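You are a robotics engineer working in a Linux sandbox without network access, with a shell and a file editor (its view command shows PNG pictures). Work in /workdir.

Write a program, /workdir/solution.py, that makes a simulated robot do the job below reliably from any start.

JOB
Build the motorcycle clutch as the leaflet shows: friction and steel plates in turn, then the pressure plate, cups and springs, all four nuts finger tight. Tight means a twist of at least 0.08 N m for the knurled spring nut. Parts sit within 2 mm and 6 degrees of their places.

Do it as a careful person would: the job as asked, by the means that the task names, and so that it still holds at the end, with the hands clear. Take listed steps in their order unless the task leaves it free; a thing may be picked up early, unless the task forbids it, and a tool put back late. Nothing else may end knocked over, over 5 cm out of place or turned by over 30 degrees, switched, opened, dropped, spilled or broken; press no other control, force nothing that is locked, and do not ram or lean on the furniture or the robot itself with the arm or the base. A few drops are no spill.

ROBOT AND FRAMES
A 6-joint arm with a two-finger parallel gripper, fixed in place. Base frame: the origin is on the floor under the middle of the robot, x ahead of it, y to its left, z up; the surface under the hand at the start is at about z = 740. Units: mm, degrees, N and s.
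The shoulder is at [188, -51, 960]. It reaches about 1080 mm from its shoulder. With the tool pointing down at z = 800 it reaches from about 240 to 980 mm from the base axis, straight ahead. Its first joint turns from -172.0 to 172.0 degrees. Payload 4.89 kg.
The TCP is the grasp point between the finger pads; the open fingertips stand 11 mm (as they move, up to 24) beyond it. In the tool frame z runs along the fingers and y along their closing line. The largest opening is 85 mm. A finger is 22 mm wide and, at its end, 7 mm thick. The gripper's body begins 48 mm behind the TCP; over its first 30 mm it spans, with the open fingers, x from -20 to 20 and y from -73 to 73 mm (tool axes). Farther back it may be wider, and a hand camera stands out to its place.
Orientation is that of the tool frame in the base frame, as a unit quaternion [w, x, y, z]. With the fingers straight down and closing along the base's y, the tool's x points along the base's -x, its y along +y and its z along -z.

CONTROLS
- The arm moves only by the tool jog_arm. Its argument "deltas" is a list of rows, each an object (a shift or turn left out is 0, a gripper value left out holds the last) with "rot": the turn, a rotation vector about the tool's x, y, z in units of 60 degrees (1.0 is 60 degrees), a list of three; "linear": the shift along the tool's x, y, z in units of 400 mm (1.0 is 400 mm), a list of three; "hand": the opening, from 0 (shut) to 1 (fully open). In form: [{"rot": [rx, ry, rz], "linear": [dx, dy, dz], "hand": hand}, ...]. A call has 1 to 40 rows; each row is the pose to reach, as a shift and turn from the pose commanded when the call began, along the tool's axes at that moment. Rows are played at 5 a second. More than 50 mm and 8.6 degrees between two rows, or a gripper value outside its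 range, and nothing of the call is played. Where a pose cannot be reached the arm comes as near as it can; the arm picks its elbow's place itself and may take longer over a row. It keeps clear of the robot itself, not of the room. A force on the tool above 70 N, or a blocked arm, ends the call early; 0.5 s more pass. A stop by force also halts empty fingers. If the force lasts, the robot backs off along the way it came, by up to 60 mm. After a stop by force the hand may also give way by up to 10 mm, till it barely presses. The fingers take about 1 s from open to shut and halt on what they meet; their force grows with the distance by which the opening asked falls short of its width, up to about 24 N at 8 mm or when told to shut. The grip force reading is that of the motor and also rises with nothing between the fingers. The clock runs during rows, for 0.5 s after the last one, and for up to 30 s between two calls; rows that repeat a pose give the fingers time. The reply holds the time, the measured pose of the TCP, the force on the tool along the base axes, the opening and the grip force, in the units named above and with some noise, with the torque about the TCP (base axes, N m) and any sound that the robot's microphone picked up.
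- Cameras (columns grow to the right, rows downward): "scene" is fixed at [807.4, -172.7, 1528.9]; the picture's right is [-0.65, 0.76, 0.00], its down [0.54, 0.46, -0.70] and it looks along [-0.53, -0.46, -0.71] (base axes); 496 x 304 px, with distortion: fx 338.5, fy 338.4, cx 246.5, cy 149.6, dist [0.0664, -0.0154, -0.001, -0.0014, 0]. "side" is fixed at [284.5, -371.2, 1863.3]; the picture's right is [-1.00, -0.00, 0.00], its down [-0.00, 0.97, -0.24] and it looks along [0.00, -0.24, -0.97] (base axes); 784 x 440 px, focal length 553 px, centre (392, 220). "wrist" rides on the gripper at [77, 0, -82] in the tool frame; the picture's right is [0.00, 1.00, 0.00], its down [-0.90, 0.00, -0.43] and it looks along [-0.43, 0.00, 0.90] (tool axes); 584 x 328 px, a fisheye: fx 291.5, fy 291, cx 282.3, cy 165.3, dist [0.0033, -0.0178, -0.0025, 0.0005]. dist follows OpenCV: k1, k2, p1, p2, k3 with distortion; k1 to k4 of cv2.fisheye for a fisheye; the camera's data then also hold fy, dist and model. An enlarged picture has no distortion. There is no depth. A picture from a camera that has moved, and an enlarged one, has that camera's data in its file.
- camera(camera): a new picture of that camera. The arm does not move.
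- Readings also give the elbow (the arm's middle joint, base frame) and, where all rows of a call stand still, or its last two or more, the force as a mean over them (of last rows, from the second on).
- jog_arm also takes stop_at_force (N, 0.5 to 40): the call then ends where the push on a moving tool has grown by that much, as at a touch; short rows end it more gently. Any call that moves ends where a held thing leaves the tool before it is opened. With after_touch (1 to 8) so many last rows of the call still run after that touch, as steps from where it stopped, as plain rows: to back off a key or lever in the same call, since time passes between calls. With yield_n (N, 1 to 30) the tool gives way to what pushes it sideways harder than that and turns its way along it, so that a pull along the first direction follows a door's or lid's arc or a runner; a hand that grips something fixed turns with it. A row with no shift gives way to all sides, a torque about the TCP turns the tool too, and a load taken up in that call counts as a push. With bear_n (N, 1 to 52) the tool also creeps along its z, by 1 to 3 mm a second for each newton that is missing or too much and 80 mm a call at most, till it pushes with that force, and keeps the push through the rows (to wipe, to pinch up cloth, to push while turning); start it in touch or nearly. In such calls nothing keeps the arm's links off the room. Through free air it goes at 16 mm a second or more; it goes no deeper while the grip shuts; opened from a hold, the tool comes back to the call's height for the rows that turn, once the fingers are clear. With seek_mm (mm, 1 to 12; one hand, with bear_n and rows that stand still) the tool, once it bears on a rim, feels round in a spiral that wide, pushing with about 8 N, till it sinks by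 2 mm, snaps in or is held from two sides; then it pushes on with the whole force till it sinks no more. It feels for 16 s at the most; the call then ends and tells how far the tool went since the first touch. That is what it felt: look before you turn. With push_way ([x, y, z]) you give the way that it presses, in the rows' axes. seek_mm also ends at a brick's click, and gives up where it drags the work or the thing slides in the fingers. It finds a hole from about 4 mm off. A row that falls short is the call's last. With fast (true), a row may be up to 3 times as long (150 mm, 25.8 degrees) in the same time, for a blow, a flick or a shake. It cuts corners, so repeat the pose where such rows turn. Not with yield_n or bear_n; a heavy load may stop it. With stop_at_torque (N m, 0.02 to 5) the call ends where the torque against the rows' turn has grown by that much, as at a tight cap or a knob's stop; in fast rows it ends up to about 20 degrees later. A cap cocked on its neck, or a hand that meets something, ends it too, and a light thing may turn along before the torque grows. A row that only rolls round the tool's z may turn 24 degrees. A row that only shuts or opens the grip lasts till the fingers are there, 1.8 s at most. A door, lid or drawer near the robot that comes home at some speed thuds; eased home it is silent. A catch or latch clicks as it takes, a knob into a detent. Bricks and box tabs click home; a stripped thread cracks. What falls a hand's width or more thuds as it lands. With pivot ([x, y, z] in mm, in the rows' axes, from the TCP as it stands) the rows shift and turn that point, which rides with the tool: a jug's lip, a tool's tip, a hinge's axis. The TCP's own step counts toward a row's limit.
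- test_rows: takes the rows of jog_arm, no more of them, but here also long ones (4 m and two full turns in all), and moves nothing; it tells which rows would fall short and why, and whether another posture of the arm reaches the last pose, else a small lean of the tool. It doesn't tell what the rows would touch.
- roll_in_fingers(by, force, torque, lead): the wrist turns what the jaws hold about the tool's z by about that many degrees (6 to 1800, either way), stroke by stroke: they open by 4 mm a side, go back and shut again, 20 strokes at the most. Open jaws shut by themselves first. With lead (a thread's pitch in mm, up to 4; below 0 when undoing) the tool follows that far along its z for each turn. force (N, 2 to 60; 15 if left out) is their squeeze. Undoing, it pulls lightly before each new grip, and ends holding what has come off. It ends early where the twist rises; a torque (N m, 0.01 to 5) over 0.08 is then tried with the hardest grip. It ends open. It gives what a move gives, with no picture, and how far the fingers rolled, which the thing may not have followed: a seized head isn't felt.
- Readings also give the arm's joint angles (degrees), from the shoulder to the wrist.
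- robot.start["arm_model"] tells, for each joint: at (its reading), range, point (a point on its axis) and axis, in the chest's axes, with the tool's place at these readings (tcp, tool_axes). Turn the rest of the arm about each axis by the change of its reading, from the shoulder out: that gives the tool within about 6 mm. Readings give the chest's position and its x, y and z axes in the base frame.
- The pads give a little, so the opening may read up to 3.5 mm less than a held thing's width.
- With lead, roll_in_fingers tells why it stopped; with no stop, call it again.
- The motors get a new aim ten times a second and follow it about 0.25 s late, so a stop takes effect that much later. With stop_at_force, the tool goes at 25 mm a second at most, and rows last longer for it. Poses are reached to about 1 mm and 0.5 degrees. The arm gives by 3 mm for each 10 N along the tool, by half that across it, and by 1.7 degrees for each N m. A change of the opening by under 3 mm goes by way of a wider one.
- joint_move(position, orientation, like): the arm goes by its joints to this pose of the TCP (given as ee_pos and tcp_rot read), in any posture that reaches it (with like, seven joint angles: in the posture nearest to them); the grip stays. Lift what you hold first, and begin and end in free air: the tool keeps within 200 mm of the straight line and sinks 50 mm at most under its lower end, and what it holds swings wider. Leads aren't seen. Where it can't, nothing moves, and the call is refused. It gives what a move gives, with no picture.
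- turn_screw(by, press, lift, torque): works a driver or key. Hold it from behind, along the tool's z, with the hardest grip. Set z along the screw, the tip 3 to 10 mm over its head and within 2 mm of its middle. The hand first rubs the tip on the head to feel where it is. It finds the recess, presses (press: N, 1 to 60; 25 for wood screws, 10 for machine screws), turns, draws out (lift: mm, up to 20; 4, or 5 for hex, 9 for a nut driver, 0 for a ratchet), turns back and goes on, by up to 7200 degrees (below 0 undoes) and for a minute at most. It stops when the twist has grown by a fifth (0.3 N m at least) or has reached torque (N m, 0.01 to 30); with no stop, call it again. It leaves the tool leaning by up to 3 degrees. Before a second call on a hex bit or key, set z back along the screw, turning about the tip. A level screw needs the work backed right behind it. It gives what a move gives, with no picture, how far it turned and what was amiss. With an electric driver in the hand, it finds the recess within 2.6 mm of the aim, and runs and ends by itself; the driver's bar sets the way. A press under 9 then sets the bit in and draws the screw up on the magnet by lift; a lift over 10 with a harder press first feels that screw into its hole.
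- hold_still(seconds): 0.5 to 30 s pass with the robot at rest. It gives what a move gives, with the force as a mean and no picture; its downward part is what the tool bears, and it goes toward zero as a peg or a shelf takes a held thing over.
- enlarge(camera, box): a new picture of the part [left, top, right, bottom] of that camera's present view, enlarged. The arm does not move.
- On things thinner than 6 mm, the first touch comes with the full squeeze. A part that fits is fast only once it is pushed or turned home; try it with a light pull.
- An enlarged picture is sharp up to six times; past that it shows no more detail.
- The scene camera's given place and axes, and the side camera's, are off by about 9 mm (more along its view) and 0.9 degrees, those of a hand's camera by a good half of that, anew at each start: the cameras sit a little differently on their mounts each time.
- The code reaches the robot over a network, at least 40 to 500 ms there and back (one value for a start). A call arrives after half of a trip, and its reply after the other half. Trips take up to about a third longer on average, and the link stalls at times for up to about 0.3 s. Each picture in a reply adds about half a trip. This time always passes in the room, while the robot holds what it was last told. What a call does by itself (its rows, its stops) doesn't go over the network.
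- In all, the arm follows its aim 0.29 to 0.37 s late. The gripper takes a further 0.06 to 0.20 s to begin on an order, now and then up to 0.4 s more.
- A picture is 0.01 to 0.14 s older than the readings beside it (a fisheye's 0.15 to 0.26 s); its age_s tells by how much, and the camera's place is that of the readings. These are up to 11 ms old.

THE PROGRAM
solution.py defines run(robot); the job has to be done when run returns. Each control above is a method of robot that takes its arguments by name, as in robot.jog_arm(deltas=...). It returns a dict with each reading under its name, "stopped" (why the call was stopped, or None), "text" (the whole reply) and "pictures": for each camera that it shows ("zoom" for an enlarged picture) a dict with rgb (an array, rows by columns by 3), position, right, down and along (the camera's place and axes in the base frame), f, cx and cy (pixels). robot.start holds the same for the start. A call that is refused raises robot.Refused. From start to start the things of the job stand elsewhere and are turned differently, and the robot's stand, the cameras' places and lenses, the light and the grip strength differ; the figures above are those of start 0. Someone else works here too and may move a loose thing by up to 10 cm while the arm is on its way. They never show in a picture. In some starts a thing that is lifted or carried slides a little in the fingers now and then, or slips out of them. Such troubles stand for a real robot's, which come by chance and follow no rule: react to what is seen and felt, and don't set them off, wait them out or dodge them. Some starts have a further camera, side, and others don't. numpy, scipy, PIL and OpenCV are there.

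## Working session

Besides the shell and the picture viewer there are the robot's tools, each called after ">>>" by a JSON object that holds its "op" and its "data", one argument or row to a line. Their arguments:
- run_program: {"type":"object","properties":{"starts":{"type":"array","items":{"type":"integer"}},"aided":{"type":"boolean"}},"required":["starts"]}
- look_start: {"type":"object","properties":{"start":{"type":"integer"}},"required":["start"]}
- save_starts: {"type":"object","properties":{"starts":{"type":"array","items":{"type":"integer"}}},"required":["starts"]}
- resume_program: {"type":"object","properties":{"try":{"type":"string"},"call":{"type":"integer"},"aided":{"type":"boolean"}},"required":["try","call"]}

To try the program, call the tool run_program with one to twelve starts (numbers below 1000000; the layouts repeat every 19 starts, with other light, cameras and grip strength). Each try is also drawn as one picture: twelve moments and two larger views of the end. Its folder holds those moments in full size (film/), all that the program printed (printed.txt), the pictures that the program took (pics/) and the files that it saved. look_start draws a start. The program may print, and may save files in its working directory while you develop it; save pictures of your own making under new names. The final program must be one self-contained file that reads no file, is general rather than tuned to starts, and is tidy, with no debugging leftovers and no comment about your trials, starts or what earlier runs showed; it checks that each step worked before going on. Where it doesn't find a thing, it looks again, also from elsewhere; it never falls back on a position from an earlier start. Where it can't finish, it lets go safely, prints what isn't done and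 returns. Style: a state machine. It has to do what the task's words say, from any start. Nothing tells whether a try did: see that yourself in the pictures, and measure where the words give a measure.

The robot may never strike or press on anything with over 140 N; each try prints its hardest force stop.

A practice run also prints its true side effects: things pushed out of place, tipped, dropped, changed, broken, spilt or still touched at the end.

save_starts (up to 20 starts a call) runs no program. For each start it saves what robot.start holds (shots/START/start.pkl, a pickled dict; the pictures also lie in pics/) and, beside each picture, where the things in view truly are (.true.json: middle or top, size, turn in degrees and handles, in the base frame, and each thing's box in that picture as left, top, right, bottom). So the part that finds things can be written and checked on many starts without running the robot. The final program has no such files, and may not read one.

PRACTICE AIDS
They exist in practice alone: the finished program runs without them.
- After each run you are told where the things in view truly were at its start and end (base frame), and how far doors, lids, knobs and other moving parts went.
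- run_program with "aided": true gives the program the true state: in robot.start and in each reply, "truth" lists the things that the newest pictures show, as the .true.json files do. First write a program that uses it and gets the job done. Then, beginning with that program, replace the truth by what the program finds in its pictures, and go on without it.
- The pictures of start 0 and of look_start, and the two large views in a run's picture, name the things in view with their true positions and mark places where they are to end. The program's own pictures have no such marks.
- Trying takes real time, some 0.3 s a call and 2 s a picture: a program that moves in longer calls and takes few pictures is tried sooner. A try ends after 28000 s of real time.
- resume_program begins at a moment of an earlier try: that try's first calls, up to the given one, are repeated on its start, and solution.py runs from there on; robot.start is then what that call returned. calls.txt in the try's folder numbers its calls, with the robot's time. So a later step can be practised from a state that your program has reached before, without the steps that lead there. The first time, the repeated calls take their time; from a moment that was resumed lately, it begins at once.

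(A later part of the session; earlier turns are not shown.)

View /workdir/v/a.png

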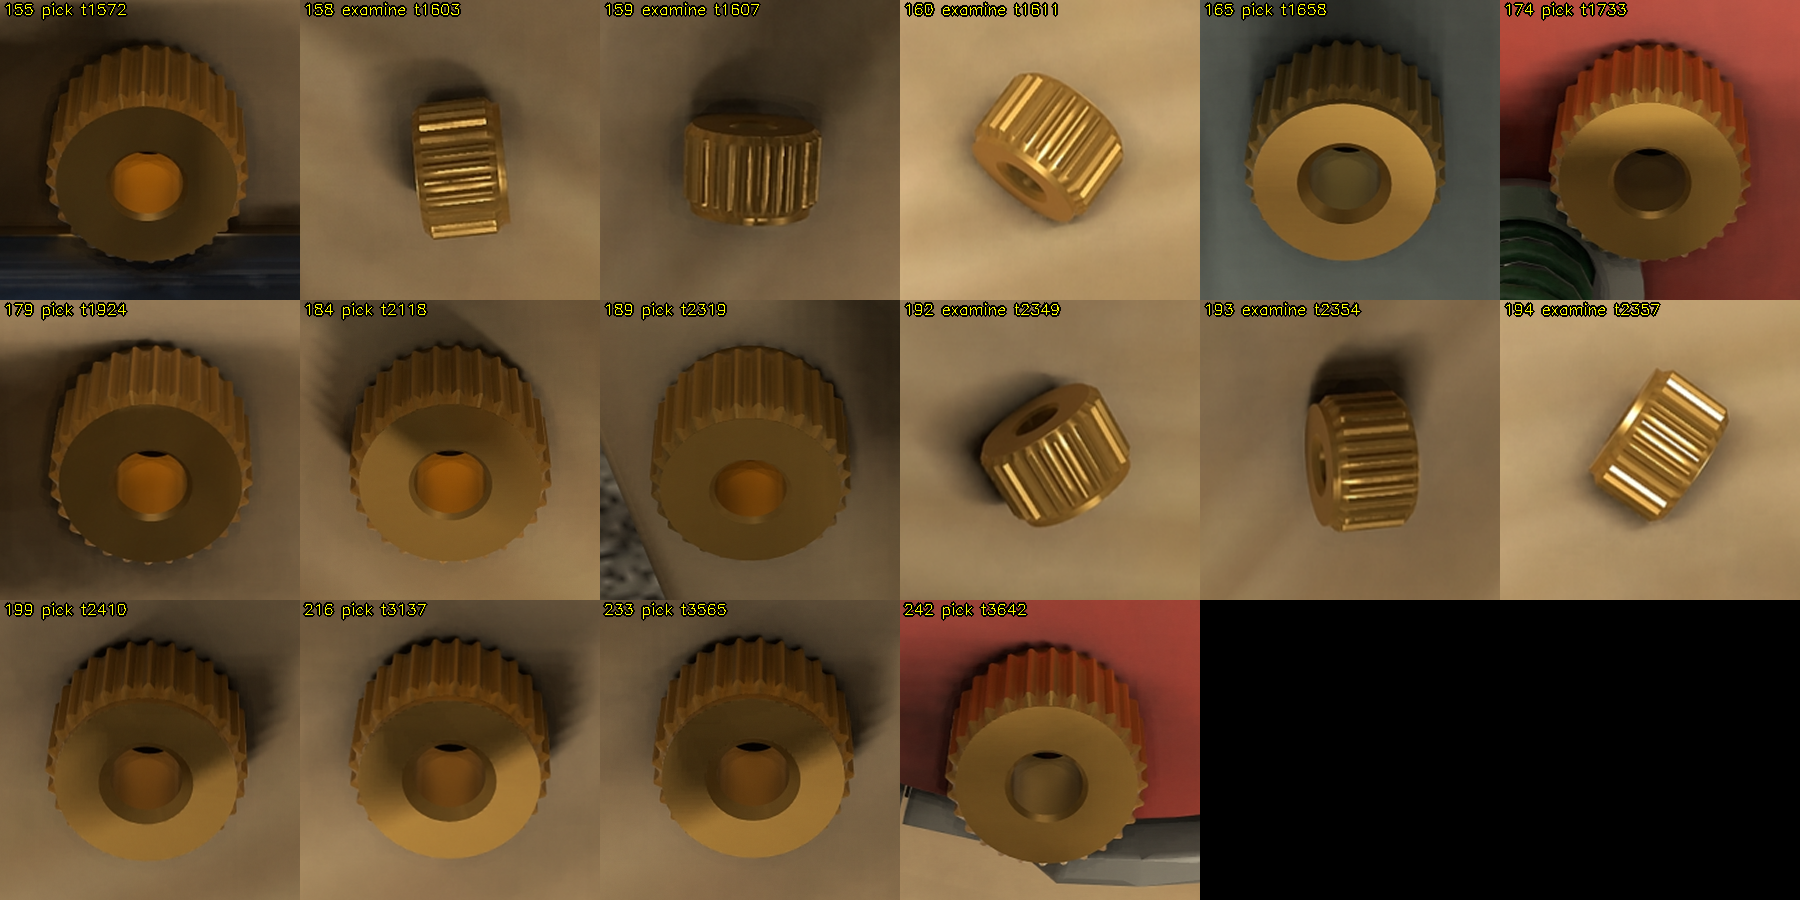

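```bash
cd /workdir; ls; wc -l src/*; ls runs | tail -8; cat src/50_parts.py
```

```text
dev
pics
runs
shots
solution.py
src
src_bak_0010
start0
v
   106 src/10_geometry.py
    88 src/20_robot_model.py
   293 src/30_vision.py
   127 src/40_basket.py
   217 src/50_parts.py
   228 src/55_finding.py
   171 src/60_bench.py
   129 src/62_fallen.py
   117 src/63_grips.py
   105 src/65_places.py
   183 src/70_arm.py
   497 src/80_job.py
  2261 total
019_start17
019_start18
020_start20
020_start22
020_start23
020_start24
021_start1
021_start2


# ---------------------------------------------------------------- the parts (origin under their middle)

def ring_points(inner, outer, z, spacing=2.5):
    radii = np.linspace(inner, outer, 1 + int(np.ceil((outer - inner) / spacing)))
    return np.vstack([arc(r, z, count=max(1, int(2 * np.pi * r / spacing)))[:, :3] for r in radii])


def tube_points(radius, low, high, spacing=2.5):
    heights = np.linspace(low, high, 1 + int(np.ceil((high - low) / spacing)))
    return np.vstack([ring_points(radius, radius, z, spacing) for z in heights])


def copies(points, count, start=0.0):
    return np.vstack([points @ rot_z(start + 360 * k / count).T for k in range(count)])


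class Kind:
    """What is known of one sort of part: its shape, its colour and where the fingers hold it."""
    flips, lean_sink = False, 2.5
    sigma, seat_sigma, seat_slack = [1.5, 1.5, 2, 2, 2, 1.5], [1, 1, 4, 3, 3, 2], 1.6

    def colour(self, view, frame):
        """The share of the part's visible skin that has its colour."""
        points = apply(frame, self.patches(apply(inverse(frame), view.origin)))
        points = points[view.sees(points)] if len(points) else points
        if len(points) < 4:
            return 0.0
        return float(np.mean(self.has_colour(*view.hues(points))))

    @staticmethod
    def has_colour(redness, yellowness, light):
        return (abs(redness) < 0.06) & (abs(yellowness) < 0.11)


class Plate(Kind):
    period, flips, sinks = 45.0, True, (5.5, 4.0, 2.5, 1.0)

    def edges(self, eye):
        return self.outline

    def patches(self, eye):
        return arc(57.0, self.height, count=24)[:, :3]

    def contacts(self):
        """Per grip, the point between the pads, with y along their closing line."""
        middle = pose([0.0, self.grip_radius, self.height / 2])
        return [pose(rotation=rot_z(45 * k)) @ middle @ pose(rotation=rot_z(side))
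                for k in range(8) for side in (0, 180)]


class FrictionPlate(Plate):
    name, radius, height, width, grip_radius = 'friction plate', 70.1, 4.0, 19.7, 60.0

    def __init__(self):
        pad = [arc(63.45, 4.1, 2, 13, 3), arc(51.45, 4.0, 2, 13, 2)]
        pad += [line((53, side, 4.0), (62, side, 4.0), 2) for side in (-0.9, 0.9)]
        tab = [line((70.2, -5.5, 3.7), (70.2, 5.5, 3.7), 4)]
        tab += [line((65.0, side, 3.7), (69.6, side, 3.7), 3) for side in (-6.5, 6.5)]
        self.outline = np.vstack([around(pad, 24), around(tab, 8)])
        ends = np.array(list(itertools.product((66.0, 70.0), (-6.5, -2, 2, 6.5), [4.0])))
        self.shell = np.vstack([ring_points(50, 63.3, 4.0, 3.0), copies(ends, 8)])

    @staticmethod
    def has_colour(redness, yellowness, light):
        return (redness > 0.14) & (redness < 0.7) & (yellowness > 0.3 * redness) & (yellowness < 1.3 * redness)


class SteelPlate(Plate):
    name, radius, height, width, grip_radius = 'steel plate', 63.0, 2.3, 16.4, 54.6

    def __init__(self):
        z = self.height
        sector = [arc(63.0, z, 0, 45, 11), arc(50.15, z, 7, 38, 7), line((46.4, -4, z), (46.4, 4, z), 5)]
        sector += [line((46.8, side, z), (49.4, side, z), 3) for side in (-4.5, 4.5)]
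        self.outline = around(sector, 8)
        ends = np.array(list(itertools.product([46.3], (-4.5, 0, 4.5), [2.3])))
        self.shell = np.vstack([ring_points(50, 63, 2.3, 3.0), copies(ends, 8)])


class Knob:
    """The hexagon on the pressure plate."""
    outline = around([line((8.6, -4, 16.0), (8.6, 4, 16.0), 5)], 6)

    def edges(self, eye):
        foot = around([line((9.3, -4.5, 4.6), (9.3, 4.5, 4.6), 4)], 6)
        outward = np.cross(foot[:, 3:], UP)
        return np.vstack([self.outline, foot[((eye - foot[:, :3]) * outward).sum(1) > 0]])


class PressurePlate(Kind):
    name, radius, height, width = 'pressure plate', 63.0, 22.0, 18.7
    period, sinks, lean_sink, disc, knob_top = 90.0, (4.5,), 0.3, 4.6, 16.1

    def __init__(self):
        hole = arc(11.0, self.disc, count=24) + [STUD_CIRCLE, 0, 0, 0, 0, 0]
        self.outline = np.vstack([arc(62.85, self.disc, count=96), around([hole], 4, 45)])
        self.shell = np.vstack([ring_points(12, 63, self.disc, 3.5), tube_points(10.5, 8, self.knob_top),
                                ring_points(0, 8, self.knob_top), ring_points(0, 4, self.height)])

    def edges(self, eye):
        return unhidden(self.outline, eye, lambda p: (np.hypot(p[..., 0], p[..., 1]) < 11) & (p[..., 2] < 17), 40)

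    def patches(self, eye):
        return arc(50.0, self.disc, count=24)[:, :3]

    @staticmethod
    def has_colour(redness, yellowness, light):
        return (redness > 0.25) & (yellowness < 0.3 * redness)

    def contacts(self):
        return [pose([0, 0, self.disc + 6.0], rot_z(30 + 60 * k)) for k in range(6)]


class Round(Kind):
    """A part with an axis of revolution: `tubes` (inner, outer, low, high) make up its body."""
    period = 15.0
    stances = ((0, [0]), (45, range(0, 360, 90)), (90, range(0, 180, 45)))
    sigma, seat_sigma, seat_slack = [1, 1, 0.6, 0.5, 0.5, 0.1], [0.7, 0.7, 3, 0.5, 0.5, 0.1], 4.0

    def __init__(self):
        self.circles = np.vstack([arc(r, z, count=int(8 + 2.6 * r)) for r, z in self.rims])
        self.shell = np.vstack([part for inner, outer, low, high in self.tubes for part in
                                (tube_points(outer, low, high, 2.0), ring_points(0, outer, high),
                                 ring_points(0, outer, low))])
        self.hulls = [np.vstack([arc(radius, z, count=20)[:, :3] for z in (low, high)]) for radius, low, high in self.bulk]

    def stands_out(self, redness, yellowness, light):
        """From 0 to 1, how surely a colour is this part's and not the bench's or the pressure plate's."""
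        return 1.0 * self.has_colour(redness, yellowness, light)

    def solid(self, points):
        r, z = np.hypot(points[..., 0], points[..., 1]), points[..., 2]
        return np.any([(r > inner + 0.3) & (r < outer - 0.3) & (z > low + 0.2) & (z < high - 0.2)
                       for inner, outer, low, high in self.tubes], 0)

    def edges(self, eye):
        edges = [self.circles]
        off_axis = np.hypot(eye[0], eye[1])
        for radius, low, high in self.flanks:
            count = int((high - low) * off_axis / np.linalg.norm(eye) / 2)
            for side in (-1, 1) if count and off_axis > radius else ():
                foot = radius * heading(bearing(eye) + side * np.degrees(np.arccos(radius / off_axis)))
                edges.append(line(foot + low * UP, foot + high * UP, count))
        return unhidden(np.vstack(edges), eye, self.solid, 36)

    def patches(self, eye):
        points = np.vstack([arc(r, z, count=16) for r, z in self.skin])
        return unhidden(points, eye, self.solid, 36)[:, :3]

    def holds(self, tilt):
        """Where on its axis the fingers take it at this tilt, and its width there."""
        return [(height, self.width) for height in ((self.grip_height,) if tilt < 45 else self.side_heights)]


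class Cup(Round):
    name, radius, height, width, grip_height, sinks = 'cup', 13.0, 20.1, 26.0, 19.2, (4.0,)
    rest_costs = ((0, 0), (28, 50), (34, 2000), (56, 2000), (62, 340), (82, 300), (114, 360), (120, 2000), (150, 2000),
                  (156, 640), (180, 600))
    tubes = ((8.2, 10.1, 0.0, 18.9), (9.0, 13.0, 18.4, 20.1), (3.8, 10.1, 0.0, 1.7))
    bulk = ((10.1, 0.0, 18.9), (13.0, 18.4, 20.1))
    rims = ((12.95, 20.1), (9.3, 20.1), (3.8, 1.7), (10.0, 0.5), (8.0, 1.7))
    flanks = ((10.1, 1.5, 17.5),)
    skin = ((11.2, 20.1), (6.0, 1.7), (7.0, 0.0), (10.1, 6.0), (10.1, 13.0))
    stances = ((0, [0]), (45, range(0, 360, 90)), (85, range(0, 360, 45)), (135, range(0, 360, 90)), (180, [0]))

    def holds(self, tilt):
        return [(self.grip_height, self.width) if tilt < 120 else (4.0, 20.2)]

    def stands_out(self, redness, yellowness, light):
        return soft(redness, 0.28, 0.17) * soft(yellowness, 0.16, 0.11) * (redness > -0.045) * (yellowness > -0.15)


class Spring(Round):
    name, radius, height, width, grip_height, sinks = 'spring', 7.8, 30.0, 15.6, 25.5, (4.5, 3.0)
    flips, seat_slack, side_heights = True, 7.0, (7.0, 15.0, 23.0)
    rest_costs = ((0, 0), (5, 20), (12, 100), (16, 2000), (55, 2000), (60, 360), (90, 300))
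    tubes, bulk = ((5.3, 7.8, 1.0, 29.0),), ((7.8, 0.2, 29.8),)
    rims = ((7.7, 28.5), (5.4, 28.5), (7.6, 1.5), (5.4, 1.5))
    flanks = ((7.5, 2.0, 28.0),)
    skin = ((6.6, 29.0), (6.6, 1.0), (7.7, 22.0), (7.7, 15.0), (7.7, 8.0))

    def halo(self, eye):
        """Points just outside the outline. No coil shows there, which tells an end from the coils next to it."""
        side = bearing(eye)
        near, far = (0.0, self.height) if eye[2] > self.height / 2 else (self.height, 0.0)
        return np.vstack([arc(8.2, near, side - 70, side + 70, 12), arc(8.2, far, side + 110, side + 250, 12)])[:, :3]

    @staticmethod
    def has_colour(redness, yellowness, light):
        return (redness < -0.08) & (yellowness > 0.14)


class SpringTop(Spring):
    """What shows of a spring that stands in its cup."""
    rims, flanks, skin = Spring.rims[:2], ((7.5, 19.0, 28.0),), ((6.6, 29.0),)


class Nut(Round):
    name, radius, height, width, grip_height, sinks = 'nut', 9.2, 12.2, 18.4, 8.8, (3.5,)
    side_heights, rest_costs = (6.1,), ((0, 0), (35, 70), (42, 2000), (70, 2000), (75, 340), (90, 300))
    flips, seat_sigma, seat_slack = True, [0.3, 0.3, 3, 0.3, 0.3, 0.1], 2.6
    tubes = ((3.3, 9.2, 1.0, 11.2), (3.6, 8.5, 0.0, 12.2))
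    bulk = ((9.2, 1.0, 11.2), (8.5, 0.0, 12.2))
    rims = ((8.5, 12.2), (3.7, 12.2), (8.9, 0.6), (3.7, 0.0))
    flanks = ((9.15, 1.5, 10.7),)
    skin = ((6.0, 12.2), (6.0, 0.0), (9.2, 6.0))

    @staticmethod
    def has_colour(redness, yellowness, light):
        return (redness > -0.06) & (yellowness > np.where(light > 215, 0.04, 0.36))


FRICTION, STEEL, PRESSURE = FrictionPlate(), SteelPlate(), PressurePlate()
CUP, SPRING, NUT = Cup(), Spring(), Nut()
BASKET, KNOB, SPRING_TOP = Basket(), Knob(), SpringTop()
```

```bash
cd /workdir; cat src/80_job.py
```

```text
# ---------------------------------------------------------------- the job

LOOKS = np.array([tool_down(yaw, lean) @ turn([roll, 0, 0]) for yaw in range(0, 360, 20)
                  for lean in (-10, 2, 14, 26, 38) for roll in (-30, -15, 0, 15, 30)])
CALIBRATION_LOOKS = (  # the tool's yaw, lean and roll; the basket's distance and its angles off the camera's axis
    (0, 10, 0, 260, 11, 24), (0, 10, 0, 260, 11, -24), (-30, -22, 0, 230, 11, 0), (-80, 5, 15, 250, 11, 0),
    (-90, 0, 0, 190, 0, 18), (-90, 0, 0, 190, 0, -18), (0, 0, 0, 190, 0, -18), (0, 0, 0, 190, 0, 18),
    (0, 25, -22, 230, 11, 0), (40, 10, 22, 230, 11, 0), (90, 0, 0, 190, 0, 18), (90, 0, 0, 190, 0, -18))
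SURVEY_SPOTS = ((0, -30), (300, -40), (320, 170), (0, 190), (-300, 170), (-300, -40))
SEARCH_SPOTS = ((0, 0), (0, 120), (0, -115), (110, 0), (-110, 0), (0, 250), (200, 260), (-200, 260), (200, -120), (-200, -120),
                (400, 260), (-400, 260), (420, -110), (-420, -110), (200, 80), (-200, 80), (420, 80), (-420, 80))
TIGHT, NUT_PITCH, RUB_RADIUS = 0.15, 1.0, 54.0
MOST_SETBACKS, MOST_FIXES = 14, 4


class Job:
    """The state machine: each state does one thing and returns the next state."""

    def __init__(self, robot):
        self.robot, self.arm = robot, Arm(robot)
        self.bench = self.part = self.grip = self.held = self.place = self.release = self.dropped = self.lead = None
        self.setbacks = self.searches = self.fixes = self.count_before_drop = 0
        self.tight, self.surveyed, self.strays = False, False, []

    def run(self):
        state = self.find_basket
        while state:
            try:
                state = state()
            except Trouble as trouble:
                print(f'{state.__name__}: {trouble}')
                self.setbacks += 1
                state = None if state == self.retreat else self.retreat if state == self.give_up else self.recover
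        undone = STEPS[len(self.bench.seated) if self.bench else 0:]
        print('not done: ' + ', '.join(kind.name for kind in undone) if undone else 'the clutch is built')

    # ---- moving and looking

    def load(self):
        return () if self.held is None else apply(self.held, self.part.kind.shell[::7])

    def holding(self):
        return self.held is not None and self.arm.width > self.grip.width - (5 if self.grip.square else 9)

    def play(self, frames, opening=None):
        if not self.arm.play(frames, opening):
            raise Trouble(self.arm.reply['stopped'] or 'a pose is out of reach')
        if self.held is not None and not self.holding():
            raise Trouble(f'the {self.part.kind.name} slipped out')

    def go(self, goal, opening=None):
        """Travels to the goal, high enough to pass over everything."""
        arm, bench, load = self.arm, self.bench, self.load()
        start, end = bench.raised(arm.aim, load), bench.raised(goal, load)
        route = plan_route(start, end, lambda frames: bench.room(frames, load))
        if route is None:
            raise Trouble('no route')
        if start[2, 3] > arm.aim[2, 3] + 1:
            self.play(straight(arm.aim, start, 20))
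        if end[2, 3] > goal[2, 3] + 1:
            route += straight(end, goal, 20)
        self.play(route + [goal] * 2, opening)

    def look_from(self, frames, costs, point, radius):
        """A view of the point from the cheapest of these tool poses that is within reach."""
        costs = costs + travel_cost(arm_coordinates(frames), arm_coordinates(self.arm.aim))
        costs[(reach_margin(frames) < 3) | (self.bench.room(frames) < 0)] = np.inf
        if not np.isfinite(costs.min()):
            return None
        self.go(frames[np.argmin(costs)], MAX_OPENING)
        return self.arm.picture(point, radius)

    def look(self, point, distance, radius=np.inf, attempt=0, facing=None, slant=0.3):
        """A view of the point from about straight above; later attempts look from other sides."""
        arm = self.arm
        eyes = (arm.viewpoints(point, distance, LOOKS) @ arm.mount)[:, :3, 3]
        wanted = UP + (slant * heading(137.0 * attempt) if attempt else 0)
        cosine = (eyes - point) @ wanted / distance / np.linalg.norm(wanted)
        costs = np.degrees(np.arccos(np.clip(cosine, -1, 1))) ** 2
        if 75 < span(point, self.bench.at(0, 0)) < 130:
            around_it = point + ring_points(8, 8, 0, 8)
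            costs += [2000 * self.bench.hides(eye, around_it) for eye in eyes]
        costs /= 8 if attempt else 40
        if facing is not None:
            costs += abs(wrap(np.degrees(np.arctan2(-LOOKS[:, 1, 0], -LOOKS[:, 0, 0])) - facing)) / 3
        for farther in (1.0, 1.2, 1.5):
            view = self.look_from(arm.viewpoints(point, distance * farther, LOOKS), costs, point, radius)
            if view is not None:
                return view
        raise Trouble('no place to look from')

    def take_in(self, view, point, reach):
        """Notes the loose parts that the view shows within reach of the point."""
        bench = self.bench
        spot = np.array([point[0], point[1], bench.z])
        found = [part for part in find_small(view, spot, reach, bench.open_at) if bench.untried(part.middle)]
        for part in found:
            part.doubtful = self.surveyed
        found += find_plates(view, spot, reach, bench.open_at)
        found += [confirm(view, part.kind, part.frame, part.kind.sigma) for part in bench.loose
                  if not isinstance(part.kind, Round) and span(part.middle, spot) < reach
                  and (tilt_of(part.frame) > 5 or part.middle[2] > bench.z + 30)]
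        bench.note(view, distinct(found), spot, reach - 10)

    def seek_fallen(self, view, spot, reach, kind):
        """Notes where the view may show a part of that kind in any other stance, or on the clutch."""
        bench = self.bench
        if isinstance(kind, Round):
            self.strays = find_strays(view, bench, kind, spot, reach)[:4]
            if kind is STEPS[len(bench.seated)] and span(spot, bench.at(0, 0)) < 60:
                studs = [np.r_[seat[:2, 3], bench.z + STUD_Z] for seat in seats_for(bench, kind)]
                self.strays += sorted(studs, key=lambda stud: span(stud, spot))
            print('   strays', [apply(inverse(bench.frame), p).round() for p in self.strays])
            return
        found = [part for part in find_fallen_plates(view, spot, reach, bench.off_seat, kind) if bench.has_room_for(part)]
        print('   fallen', [(desc(inverse(bench.frame) @ part.frame), round(part.score, 2)) for part in found[:4]])
        for part in found[:1]:
            part.doubtful = True
            bench.loose.append(part)

    # ---- states

    def find_basket(self):
        arm = self.arm
        scene = View(self.robot.camera(camera='scene')['pictures']['scene'])
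        for _, guess in spot_basket(scene, SHOULDER, 1100, 5.0)[:3]:
            self.bench = Bench(guess)
            view = self.look(guess[:3, 3] + 40 * UP, 360, attempt=self.setbacks,
                             facing=bearing(guess[:3, 3]) - 15)
            basket = locate_basket(view, guess)
            if basket is not None:
                self.bench.place_basket(basket)
                return self.calibrate
        self.bench = None
        raise Trouble('the basket is not in sight')

    def calibrate(self):
        """Views the basket from many sides, to learn its pose and how the hand camera sits on its mount."""
        arm, bench = self.arm, self.bench
        basket, views, fits, misfit = bench.frame, [], [], np.inf
        for yaw, lean, roll, distance, above, aside in CALIBRATION_LOOKS:
            middle, scales = apply(basket, 45 * UP), list(itertools.product((1, 0.7), (1, 0.6, 0.2)))
            rotations = [tool_down(bearing(middle) - 15 + yaw * a, lean * b) @ turn([roll * b, 0, 0]) for a, b in scales]
            view = self.look_from(arm.viewpoints(middle, distance, rotations, above, aside),
                                  np.array([50 * (1 - a) + 75 * (1 - b) for a, b in scales]), middle, 90)
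            if view is not None:
                fit, agreement = fit_pose([view], BASKET, basket, [5, 5, 6, 0.8, 0.8, 1.5])
                if agreement > 0.6:
                    views.append(view)
                    fits.append(fit)
                    arm.mount_error, basket, misfit = solve_mount(views, fits, BASKET)
        if len(views) < 8 or misfit > 0.7:
            self.bench, arm.mount_error = None, np.eye(4)
            raise Trouble('the views of the basket disagree')
        print('   calibrated', len(views), misfit, desc(basket))
        arm.tint = tint_of(views, fits)
        bench.place_basket(basket)
        return self.survey

    def survey(self):
        bench = self.bench
        views = [self.look(bench.at(x, y), 400, facing=yaw_of(bench.frame) - 90) for x, y in SURVEY_SPOTS]
        bench.leaflet, bench.leaflet_half = find_leaflet(views, bench.frame) or (bench.leaflet, bench.leaflet_half)
        bench.rails = find_rails(views, bench.frame)
        for view, (x, y) in zip(views, SURVEY_SPOTS):
            self.take_in(view, bench.at(x, y), 240)
        self.surveyed = True
        return self.choose

    def search(self):
        """Looks for a missing part: where it was last, in the clutch, then all over the bench."""
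        bench, kind = self.bench, self.missing()
        lead = next((part.middle for part in reversed(bench.gone) if part.kind is kind), None)
        spots = [bench.at(x, y) for x, y in SEARCH_SPOTS]
        if lead is not None:
            spots = [np.r_[lead[:2], bench.z]] + sorted(spots, key=lambda spot: span(spot, lead))
        if not np.array_equal(lead, self.lead):
            self.lead, self.searches, self.strays = lead, 0, []
        self.strays = [place for place in self.strays if bench.untried(place)]
        if self.strays:
            self.part = Part(kind, upright_at(kind, self.strays.pop(0)))
            return self.examine
        attempt, index = divmod(self.searches, len(spots))
        if index == 0:
            bench.barren = []
        if attempt > 1:
            print(f'a {kind.name} is nowhere to be found')
            return self.retreat
        self.searches += 1
        view = self.look(spots[index] + 20 * UP, 260, attempt=attempt)
        if kind is STEPS[len(bench.seated)] and span(spots[index], bench.at(0, 0)) < 90:
            for seat in seats_for(bench, kind):
                frame = self.seen_in(view, kind, seat)
                if frame is not None and kind is not NUT:
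                    self.note_seated(Part(kind, frame))
        self.take_in(view, spots[index], 150)
        if self.missing() is kind:
            self.seek_fallen(view, spots[index], 150, kind)
        return self.choose

    def missing(self):
        """The kind of part that has to be found before the work can go on."""
        bench = self.bench
        known = [part.kind for part in bench.loose + bench.seated]
        if self.dropped and known.count(self.dropped) < self.count_before_drop:
            return self.dropped
        kind = STEPS[len(bench.seated)]
        return None if any(part.kind is kind for part in bench.loose) else kind

    def choose(self):
        """Picks the part for the next step, or one that is in its way."""
        bench = self.bench
        if len(bench.seated) == len(STEPS) or self.setbacks > MOST_SETBACKS:
            return self.retreat
        if self.missing():
            return self.search
        options = ([part for part in bench.loose if span(part.middle, bench.at(0, 0)) < WALL_OUT + part.kind.radius
                    and part.middle[2] > bench.z + GEAR_Z]
                   or [part for part in bench.loose if part.kind is STEPS[len(bench.seated)]])
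        self.part = min(options, key=lambda part: span(part.middle, bench.at(0, 60))
                        + 150 * (part.failures + len(bench.covering(part)) - 4 * part.doubtful))
        for _ in range(3):
            self.part = next(iter(bench.covering(self.part)), self.part)
        return self.inspect

    def inspect(self):
        """Looks closely at the part and its neighbours."""
        bench, part = self.bench, self.part
        view = self.look(part.middle, 230, attempt=part.failures)
        self.take_in(view, part.middle, 130)
        if part in bench.loose and isinstance(part.kind, Round) and (part.failures or part.last_seen is not view):
            return self.examine
        if part in bench.loose and part.last_seen is not view:
            bench.forget(part)
            self.setbacks += 1
        if part not in bench.loose or bench.covering(part):
            return self.choose
        if part.kind is PRESSURE:
            part.frame = best_turn(view, KNOB, part.frame, (0, 90))
        return self.plan

    def examine(self):
        """Makes out from three sides whether a cup, spring or nut is there, and how it lies."""
        bench, part, point = self.bench, self.part, self.part.middle
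        views = [self.look(point, 195, 55, 3 * part.failures + side, slant=0.55) for side in (1, 2, 3)]
        filled, outlined = find_stance(views, bench, part)
        print('   examined %.2f %.2f' % (filled, outlined))
        if filled < 0.25 or outlined < (0.0 if part.kind is SPRING else 0.4):
            bench.barren.append(point)
            if part in bench.loose:
                bench.forget(part)
                self.setbacks += 1
            return self.choose
        bench.loose = [other for other in bench.loose if not same_place(other, part)] + [part]
        part.view, self.strays = views[-1], []
        return self.plan

    def plan(self):
        part = self.part
        part.failures, part.doubtful = part.failures + 1, False
        self.grip = plan_grip(self.bench, part, self.arm.aim, lambda grip: next(self.plans(inverse(grip.tool), grip), None))
        if self.grip is None:
            raise Trouble(f'no grip fits the {part.kind.name}')
        return self.pick

    def goes_in(self, grip):
        return grip.square and self.part.kind is STEPS[len(self.bench.seated)]

    def plans(self, held, grip, place=None):
        """Where the part can go with this grip, each place with the tool's pose for letting go there."""
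        bench, kind = self.bench, self.part.kind
        ledge = LEDGE_Z[kind] if self.goes_in(grip) else 0 if isinstance(kind, Round) else MAT_Z
        if place is not None or self.goes_in(grip):
            options = turns_of(kind, seats_for(bench, kind) if place is None else [place])
        else:
            options = resting_options(bench, self.part, held, grip.width)
        tool = self.part.frame @ grip.tool if self.held is None else self.arm.aim
        return plan_release(bench, options, held, grip.width, tool, bench.z + ledge)

    def aim(self, place=None):
        plans = self.plans(self.held, self.grip, place)
        settled = place is not None or self.goes_in(self.grip)
        plan = next(plans, None) if settled else first_that_leads_on(self.bench, self.part.kind, plans)
        if plan is None:
            raise Trouble('no room to let go')
        self.place, self.release = plan

    def pick(self):
        arm, bench, part, grip = self.arm, self.bench, self.part, self.grip
        kind = part.kind
        self.go(shifted(part.frame @ grip.tool, 36 * UP), grip.opening)
        frame, rough = part.frame, isinstance(kind, Round) and not grip.square
        if not (rough and bench.is_fallen(part)):
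            view = arm.picture(part.middle, kind.radius + 14)
            frame, agreement = fit_pose([part.view or view, view], kind, part.frame, kind.sigma)
            if agreement < 0.45 or span(frame[:3, 3], part.frame[:3, 3]) > 3.5:
                raise Trouble(f'the {kind.name} is not where it was')
            part.frame = frame
        near = shifted(frame @ grip.tool, 14 * UP)
        self.play(straight(arm.aim, near, 12) + [near])
        arm.settle(near, 1.0, 0 if grip.opening > grip.width + 10 else 3)
        extra = 3.0 if grip.low else 0.0
        if not arm.sink(arm.tool[2, 3] - near[2, 3] + 14 + extra, 2.0 + extra + rough, 2.0):
            raise Trouble(f'the fingers met something on the way to the {kind.name}')
        arm.ease()
        arm.set_fingers(0)
        if abs(arm.width + 1.25 - grip.width) > (6.5 if rough else 2.75):
            raise Trouble(f'the fingers hold {arm.width} mm, not a {kind.name}')
        if rough:
            grip.width = max(grip.width, arm.width + 1.25)
        self.held = inverse(arm.tool) @ part.frame
        self.held[1, 3] = inverse(grip.tool)[1, 3]
        bench.loose.remove(part)
        if grip.square and isinstance(kind, Plate) and tilt_of(frame) < 2.5 and abs(frame[2, 3] - bench.z - RAIL_Z) < 2:
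            bench.vacated.append(frame)
        part.failures = 0
        return self.carry

    def see_held(self):
        """Measures how the part sits in the fingers; returns how far it has moved in them."""
        arm, kind, before = self.arm, self.part.kind, self.held
        view = arm.picture(apply(arm.tool @ before, [0, 0, kind.height / 2]), kind.radius + 14).from_tool()
        fits = [fit_pose([view], kind, before, np.multiply([0.7, 0.5, 0.7, 1, 1.5, 1], 1))]
        if fits[0][1] < 0.8:
            fits += [fit_pose([view], kind, before, np.multiply([1.5, 1, 1.5, 3, 4, 2], scale)) for scale in (1, 2.5)]
        self.held, agreement = max(fits, key=lambda fit: fit[1] + 0.1 * (fit is fits[0]))
        if agreement < 0.45:
            self.held = before
            raise Trouble(f'the {kind.name} does not show in the fingers')
        return np.abs(apply(self.held, kind.shell) - apply(before, kind.shell)).max()

    def carry(self):
        self.play(straight(self.arm.aim, shifted(self.arm.aim, 15 * UP), 5))
        self.aim()
        self.go(self.bench.raised(self.release, self.load()))
        return self.insert if self.goes_in(self.grip) else self.set_aside

    def over_place(self, height):
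        """The tool's pose that has the part over its place, its underside at least so high above the bench."""
        return shifted(self.release, max(0.0, self.bench.z + height - (self.release @ self.held)[2, 3]) * UP)

    def line_up(self, height, tolerance, least=0):
        """Brings the part over its place, and sees that it has not slid in the fingers meanwhile."""
        for _ in range(4):
            self.aim(self.place)
            above = self.over_place(height)
            self.play(straight(self.arm.aim, above, 10) + [above])
            self.arm.settle(above, tolerance, least, self.held[:3, 3], 0.6 if isinstance(self.part.kind, Round) else 0.3)
            if self.see_held() < 0.6:
                return

    def lower(self, height, beyond, slack):
        """Takes the part down to that height, or by `beyond` more."""
        down = self.arm.sink(self.arm.tool[2, 3] - self.over_place(height)[2, 3] + beyond, slack + beyond)
        print('   lowered', down, self.arm.tool[:3, 3] - self.over_place(height)[:3, 3], self.arm.force)
        if not self.holding():
            raise Trouble(f'the {self.part.kind.name} slipped out')
        return down

    def let_go(self):
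        self.arm.ease()
        self.arm.set_fingers(self.grip.width + 2 * RELEASE_SLACK)
        self.held = None

    def set_aside(self):
        """Puts the part down where it is out of the way and can be taken with a better grip."""
        part, small = self.part, isinstance(self.part.kind, Round)
        if small:
            self.play(straight(self.arm.aim, shifted(self.release, 7 * UP), 10) + [shifted(self.release, 7 * UP)])
        else:
            self.see_held()
            self.line_up(self.place[2, 3] - self.bench.z + 7, 1.5)
        self.lower(0.0, 0.8, 5.0)
        self.let_go()
        part.frame, part.view, part.failures, part.doubtful = self.place, None, 0, small
        self.bench.loose.append(part)
        self.setbacks += 1
        return self.choose

    def insert(self):
        kind = self.part.kind
        self.fixes, hover = 0, HOVER_Z.get(kind, 0.0)
        self.see_held()
        if kind in ENTRY_Z:
            self.line_up(ENTRY_Z[kind], 1.0, 3)
            if not self.lower(hover, 2.0 * (kind is NUT), 2.5):
                raise Trouble(f'the {kind.name} does not go down to its place')
        if kind is NUT:
            return self.tighten
        self.line_up(hover, 0.3 if isinstance(kind, Round) else 0.2)
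        print('   release', step_between(self.release @ self.held, self.arm.tool @ self.held))
        self.let_go()
        return self.check

    def tighten(self):
        """Runs the nut down till the twist rises."""
        self.held = None
        for _ in range(5):
            self.arm.roll(1800, 15, TIGHT, NUT_PITCH)
            print({k: v for k, v in self.arm.reply.items() if k not in ('text', 'pictures', 'truth') and k[:5] not in 'joint chest elbow tcp_r'})
            if self.arm.reply['stopped']:
                break
        self.tight = 'torque asked for' in (self.arm.reply['stopped'] or '')
        return self.check

    def seen_in(self, view, kind, seat):
        """The pose of such a part if the view shows it well down in that seat, else None."""
        model = SPRING_TOP if kind is SPRING else kind
        seat = shifted(seat, -NUT_TRAVEL * (kind is NUT) * UP)
        frame, agreement = fit_pose([view], model, seat, kind.seat_sigma)
        offset = inverse(seat) @ frame
        print('   sits', kind.name, desc(offset), 'a%.2f c%.2f' % (agreement, model.colour(view, frame)))
        coloured = model.colour(view, frame) > 0.3 or kind is NUT and agreement > 0.7
        if (agreement > 0.45 and coloured and np.hypot(*offset[:2, 3]) < 2
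                and abs(offset[2, 3]) < kind.seat_slack and tilt_of(offset) < 2.5):
            return pose([*frame[:2, 3], seat[2, 3]], rot_z(yaw_of(frame)))

    def check(self):
        """Looks whether the part sits in its place, or is caught above it."""
        bench, part, kind = self.bench, self.part, self.part.kind
        for attempt in range(2 * self.fixes, 2 * self.fixes + 2):
            view = self.look(bench.at(0, 0, WALL_Z), 170, 80 if kind.radius > 20 else 55, attempt)
            frame = self.seen_in(view, kind, self.place)
            if frame is not None and (kind is not NUT or self.tight):
                self.note_seated(Part(kind, frame))
                return self.choose
        self.fixes += 1
        caught = find_caught(view, kind, self.place, bench.z + WALL_Z) if self.fixes <= MOST_FIXES else None
        if caught is not None:
            print('   caught', desc(inverse(bench.frame) @ caught.frame), caught.score)
            part.frame = caught.frame
            return self.grip_nut_again if kind is NUT else self.rub_home
        self.note_drop(self.place)
        raise Trouble(f'the {kind.name} does not sit in its place')

    def rub_home(self):
        """Rubs a plate that is caught on the hub or the wall, at its high side, so that it drops."""
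        frame, kind = self.part.frame, self.part.kind
        high = bearing(-frame[:3, 2]) + (0, 25, -25)[self.fixes % 3]
        spot = self.bench.at(0, 0) + RUB_RADIUS * heading(high)
        spot[2] = max(self.part.shell[:, 2].max(), self.bench.z + HUB_Z) + tip_length(0) + 3
        tools = np.array([pose(spot, tool_down(high + side)) for side in (90, -90)])
        self.go(tools[np.argmax(reach_margin(tools))], 0)
        self.arm.settle(tools[np.argmax(reach_margin(tools))], 0.6)
        self.arm.rub(2.0, 4)
        return self.check

    def grip_nut_again(self):
        """Takes hold of a nut that stands on its stud and is not yet tight."""
        tool = shifted(self.release, (self.part.frame[2, 3] - self.place[2, 3]) * UP)
        self.go(shifted(tool, 14 * UP), self.grip.width + 2 * RELEASE_SLACK)
        self.arm.settle(shifted(tool, 14 * UP), 1.0, 3)
        return self.tighten if self.arm.sink(14, 2.0) else self.check

    def note_seated(self, part):
        self.bench.seated.append(part)
        self.setbacks = self.searches = 0

    def note_drop(self, frame):
        bench, part = self.bench, self.part
        part.frame, self.held, self.dropped = frame, None, part.kind
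        known = 1 + sum(other.kind is part.kind for other in bench.loose + bench.seated)
        self.count_before_drop = min(known, STEPS.count(part.kind))
        bench.gone.append(part)

    def recover(self):
        arm = self.arm
        if self.bench is None:
            return self.find_basket if self.setbacks <= MOST_SETBACKS else None
        if self.holding():
            if self.setbacks > MOST_SETBACKS:
                return self.give_up
            self.part.failures += 1
            self.grip.square = self.grip.square and self.part.failures < 3
            return self.carry
        if self.held is not None:
            self.note_drop(arm.tool @ self.held)
        elif arm.opening < 1:
            arm.set_fingers(self.grip.opening)
        return self.choose

    def give_up(self):
        """Lowers the part till it rests on something, and lets go."""
        underside = apply(self.arm.tool @ self.held, self.part.kind.shell)[:, 2].min()
        self.arm.move(shifted(self.arm.aim, (self.bench.z - underside) * UP), row_mm=4, stop_at_force=4)
        self.let_go()
        return self.retreat

    def retreat(self):
        self.look(self.bench.at(0, 0, 60), 330)
        return None


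def run(robot):
    Job(robot).run()
```

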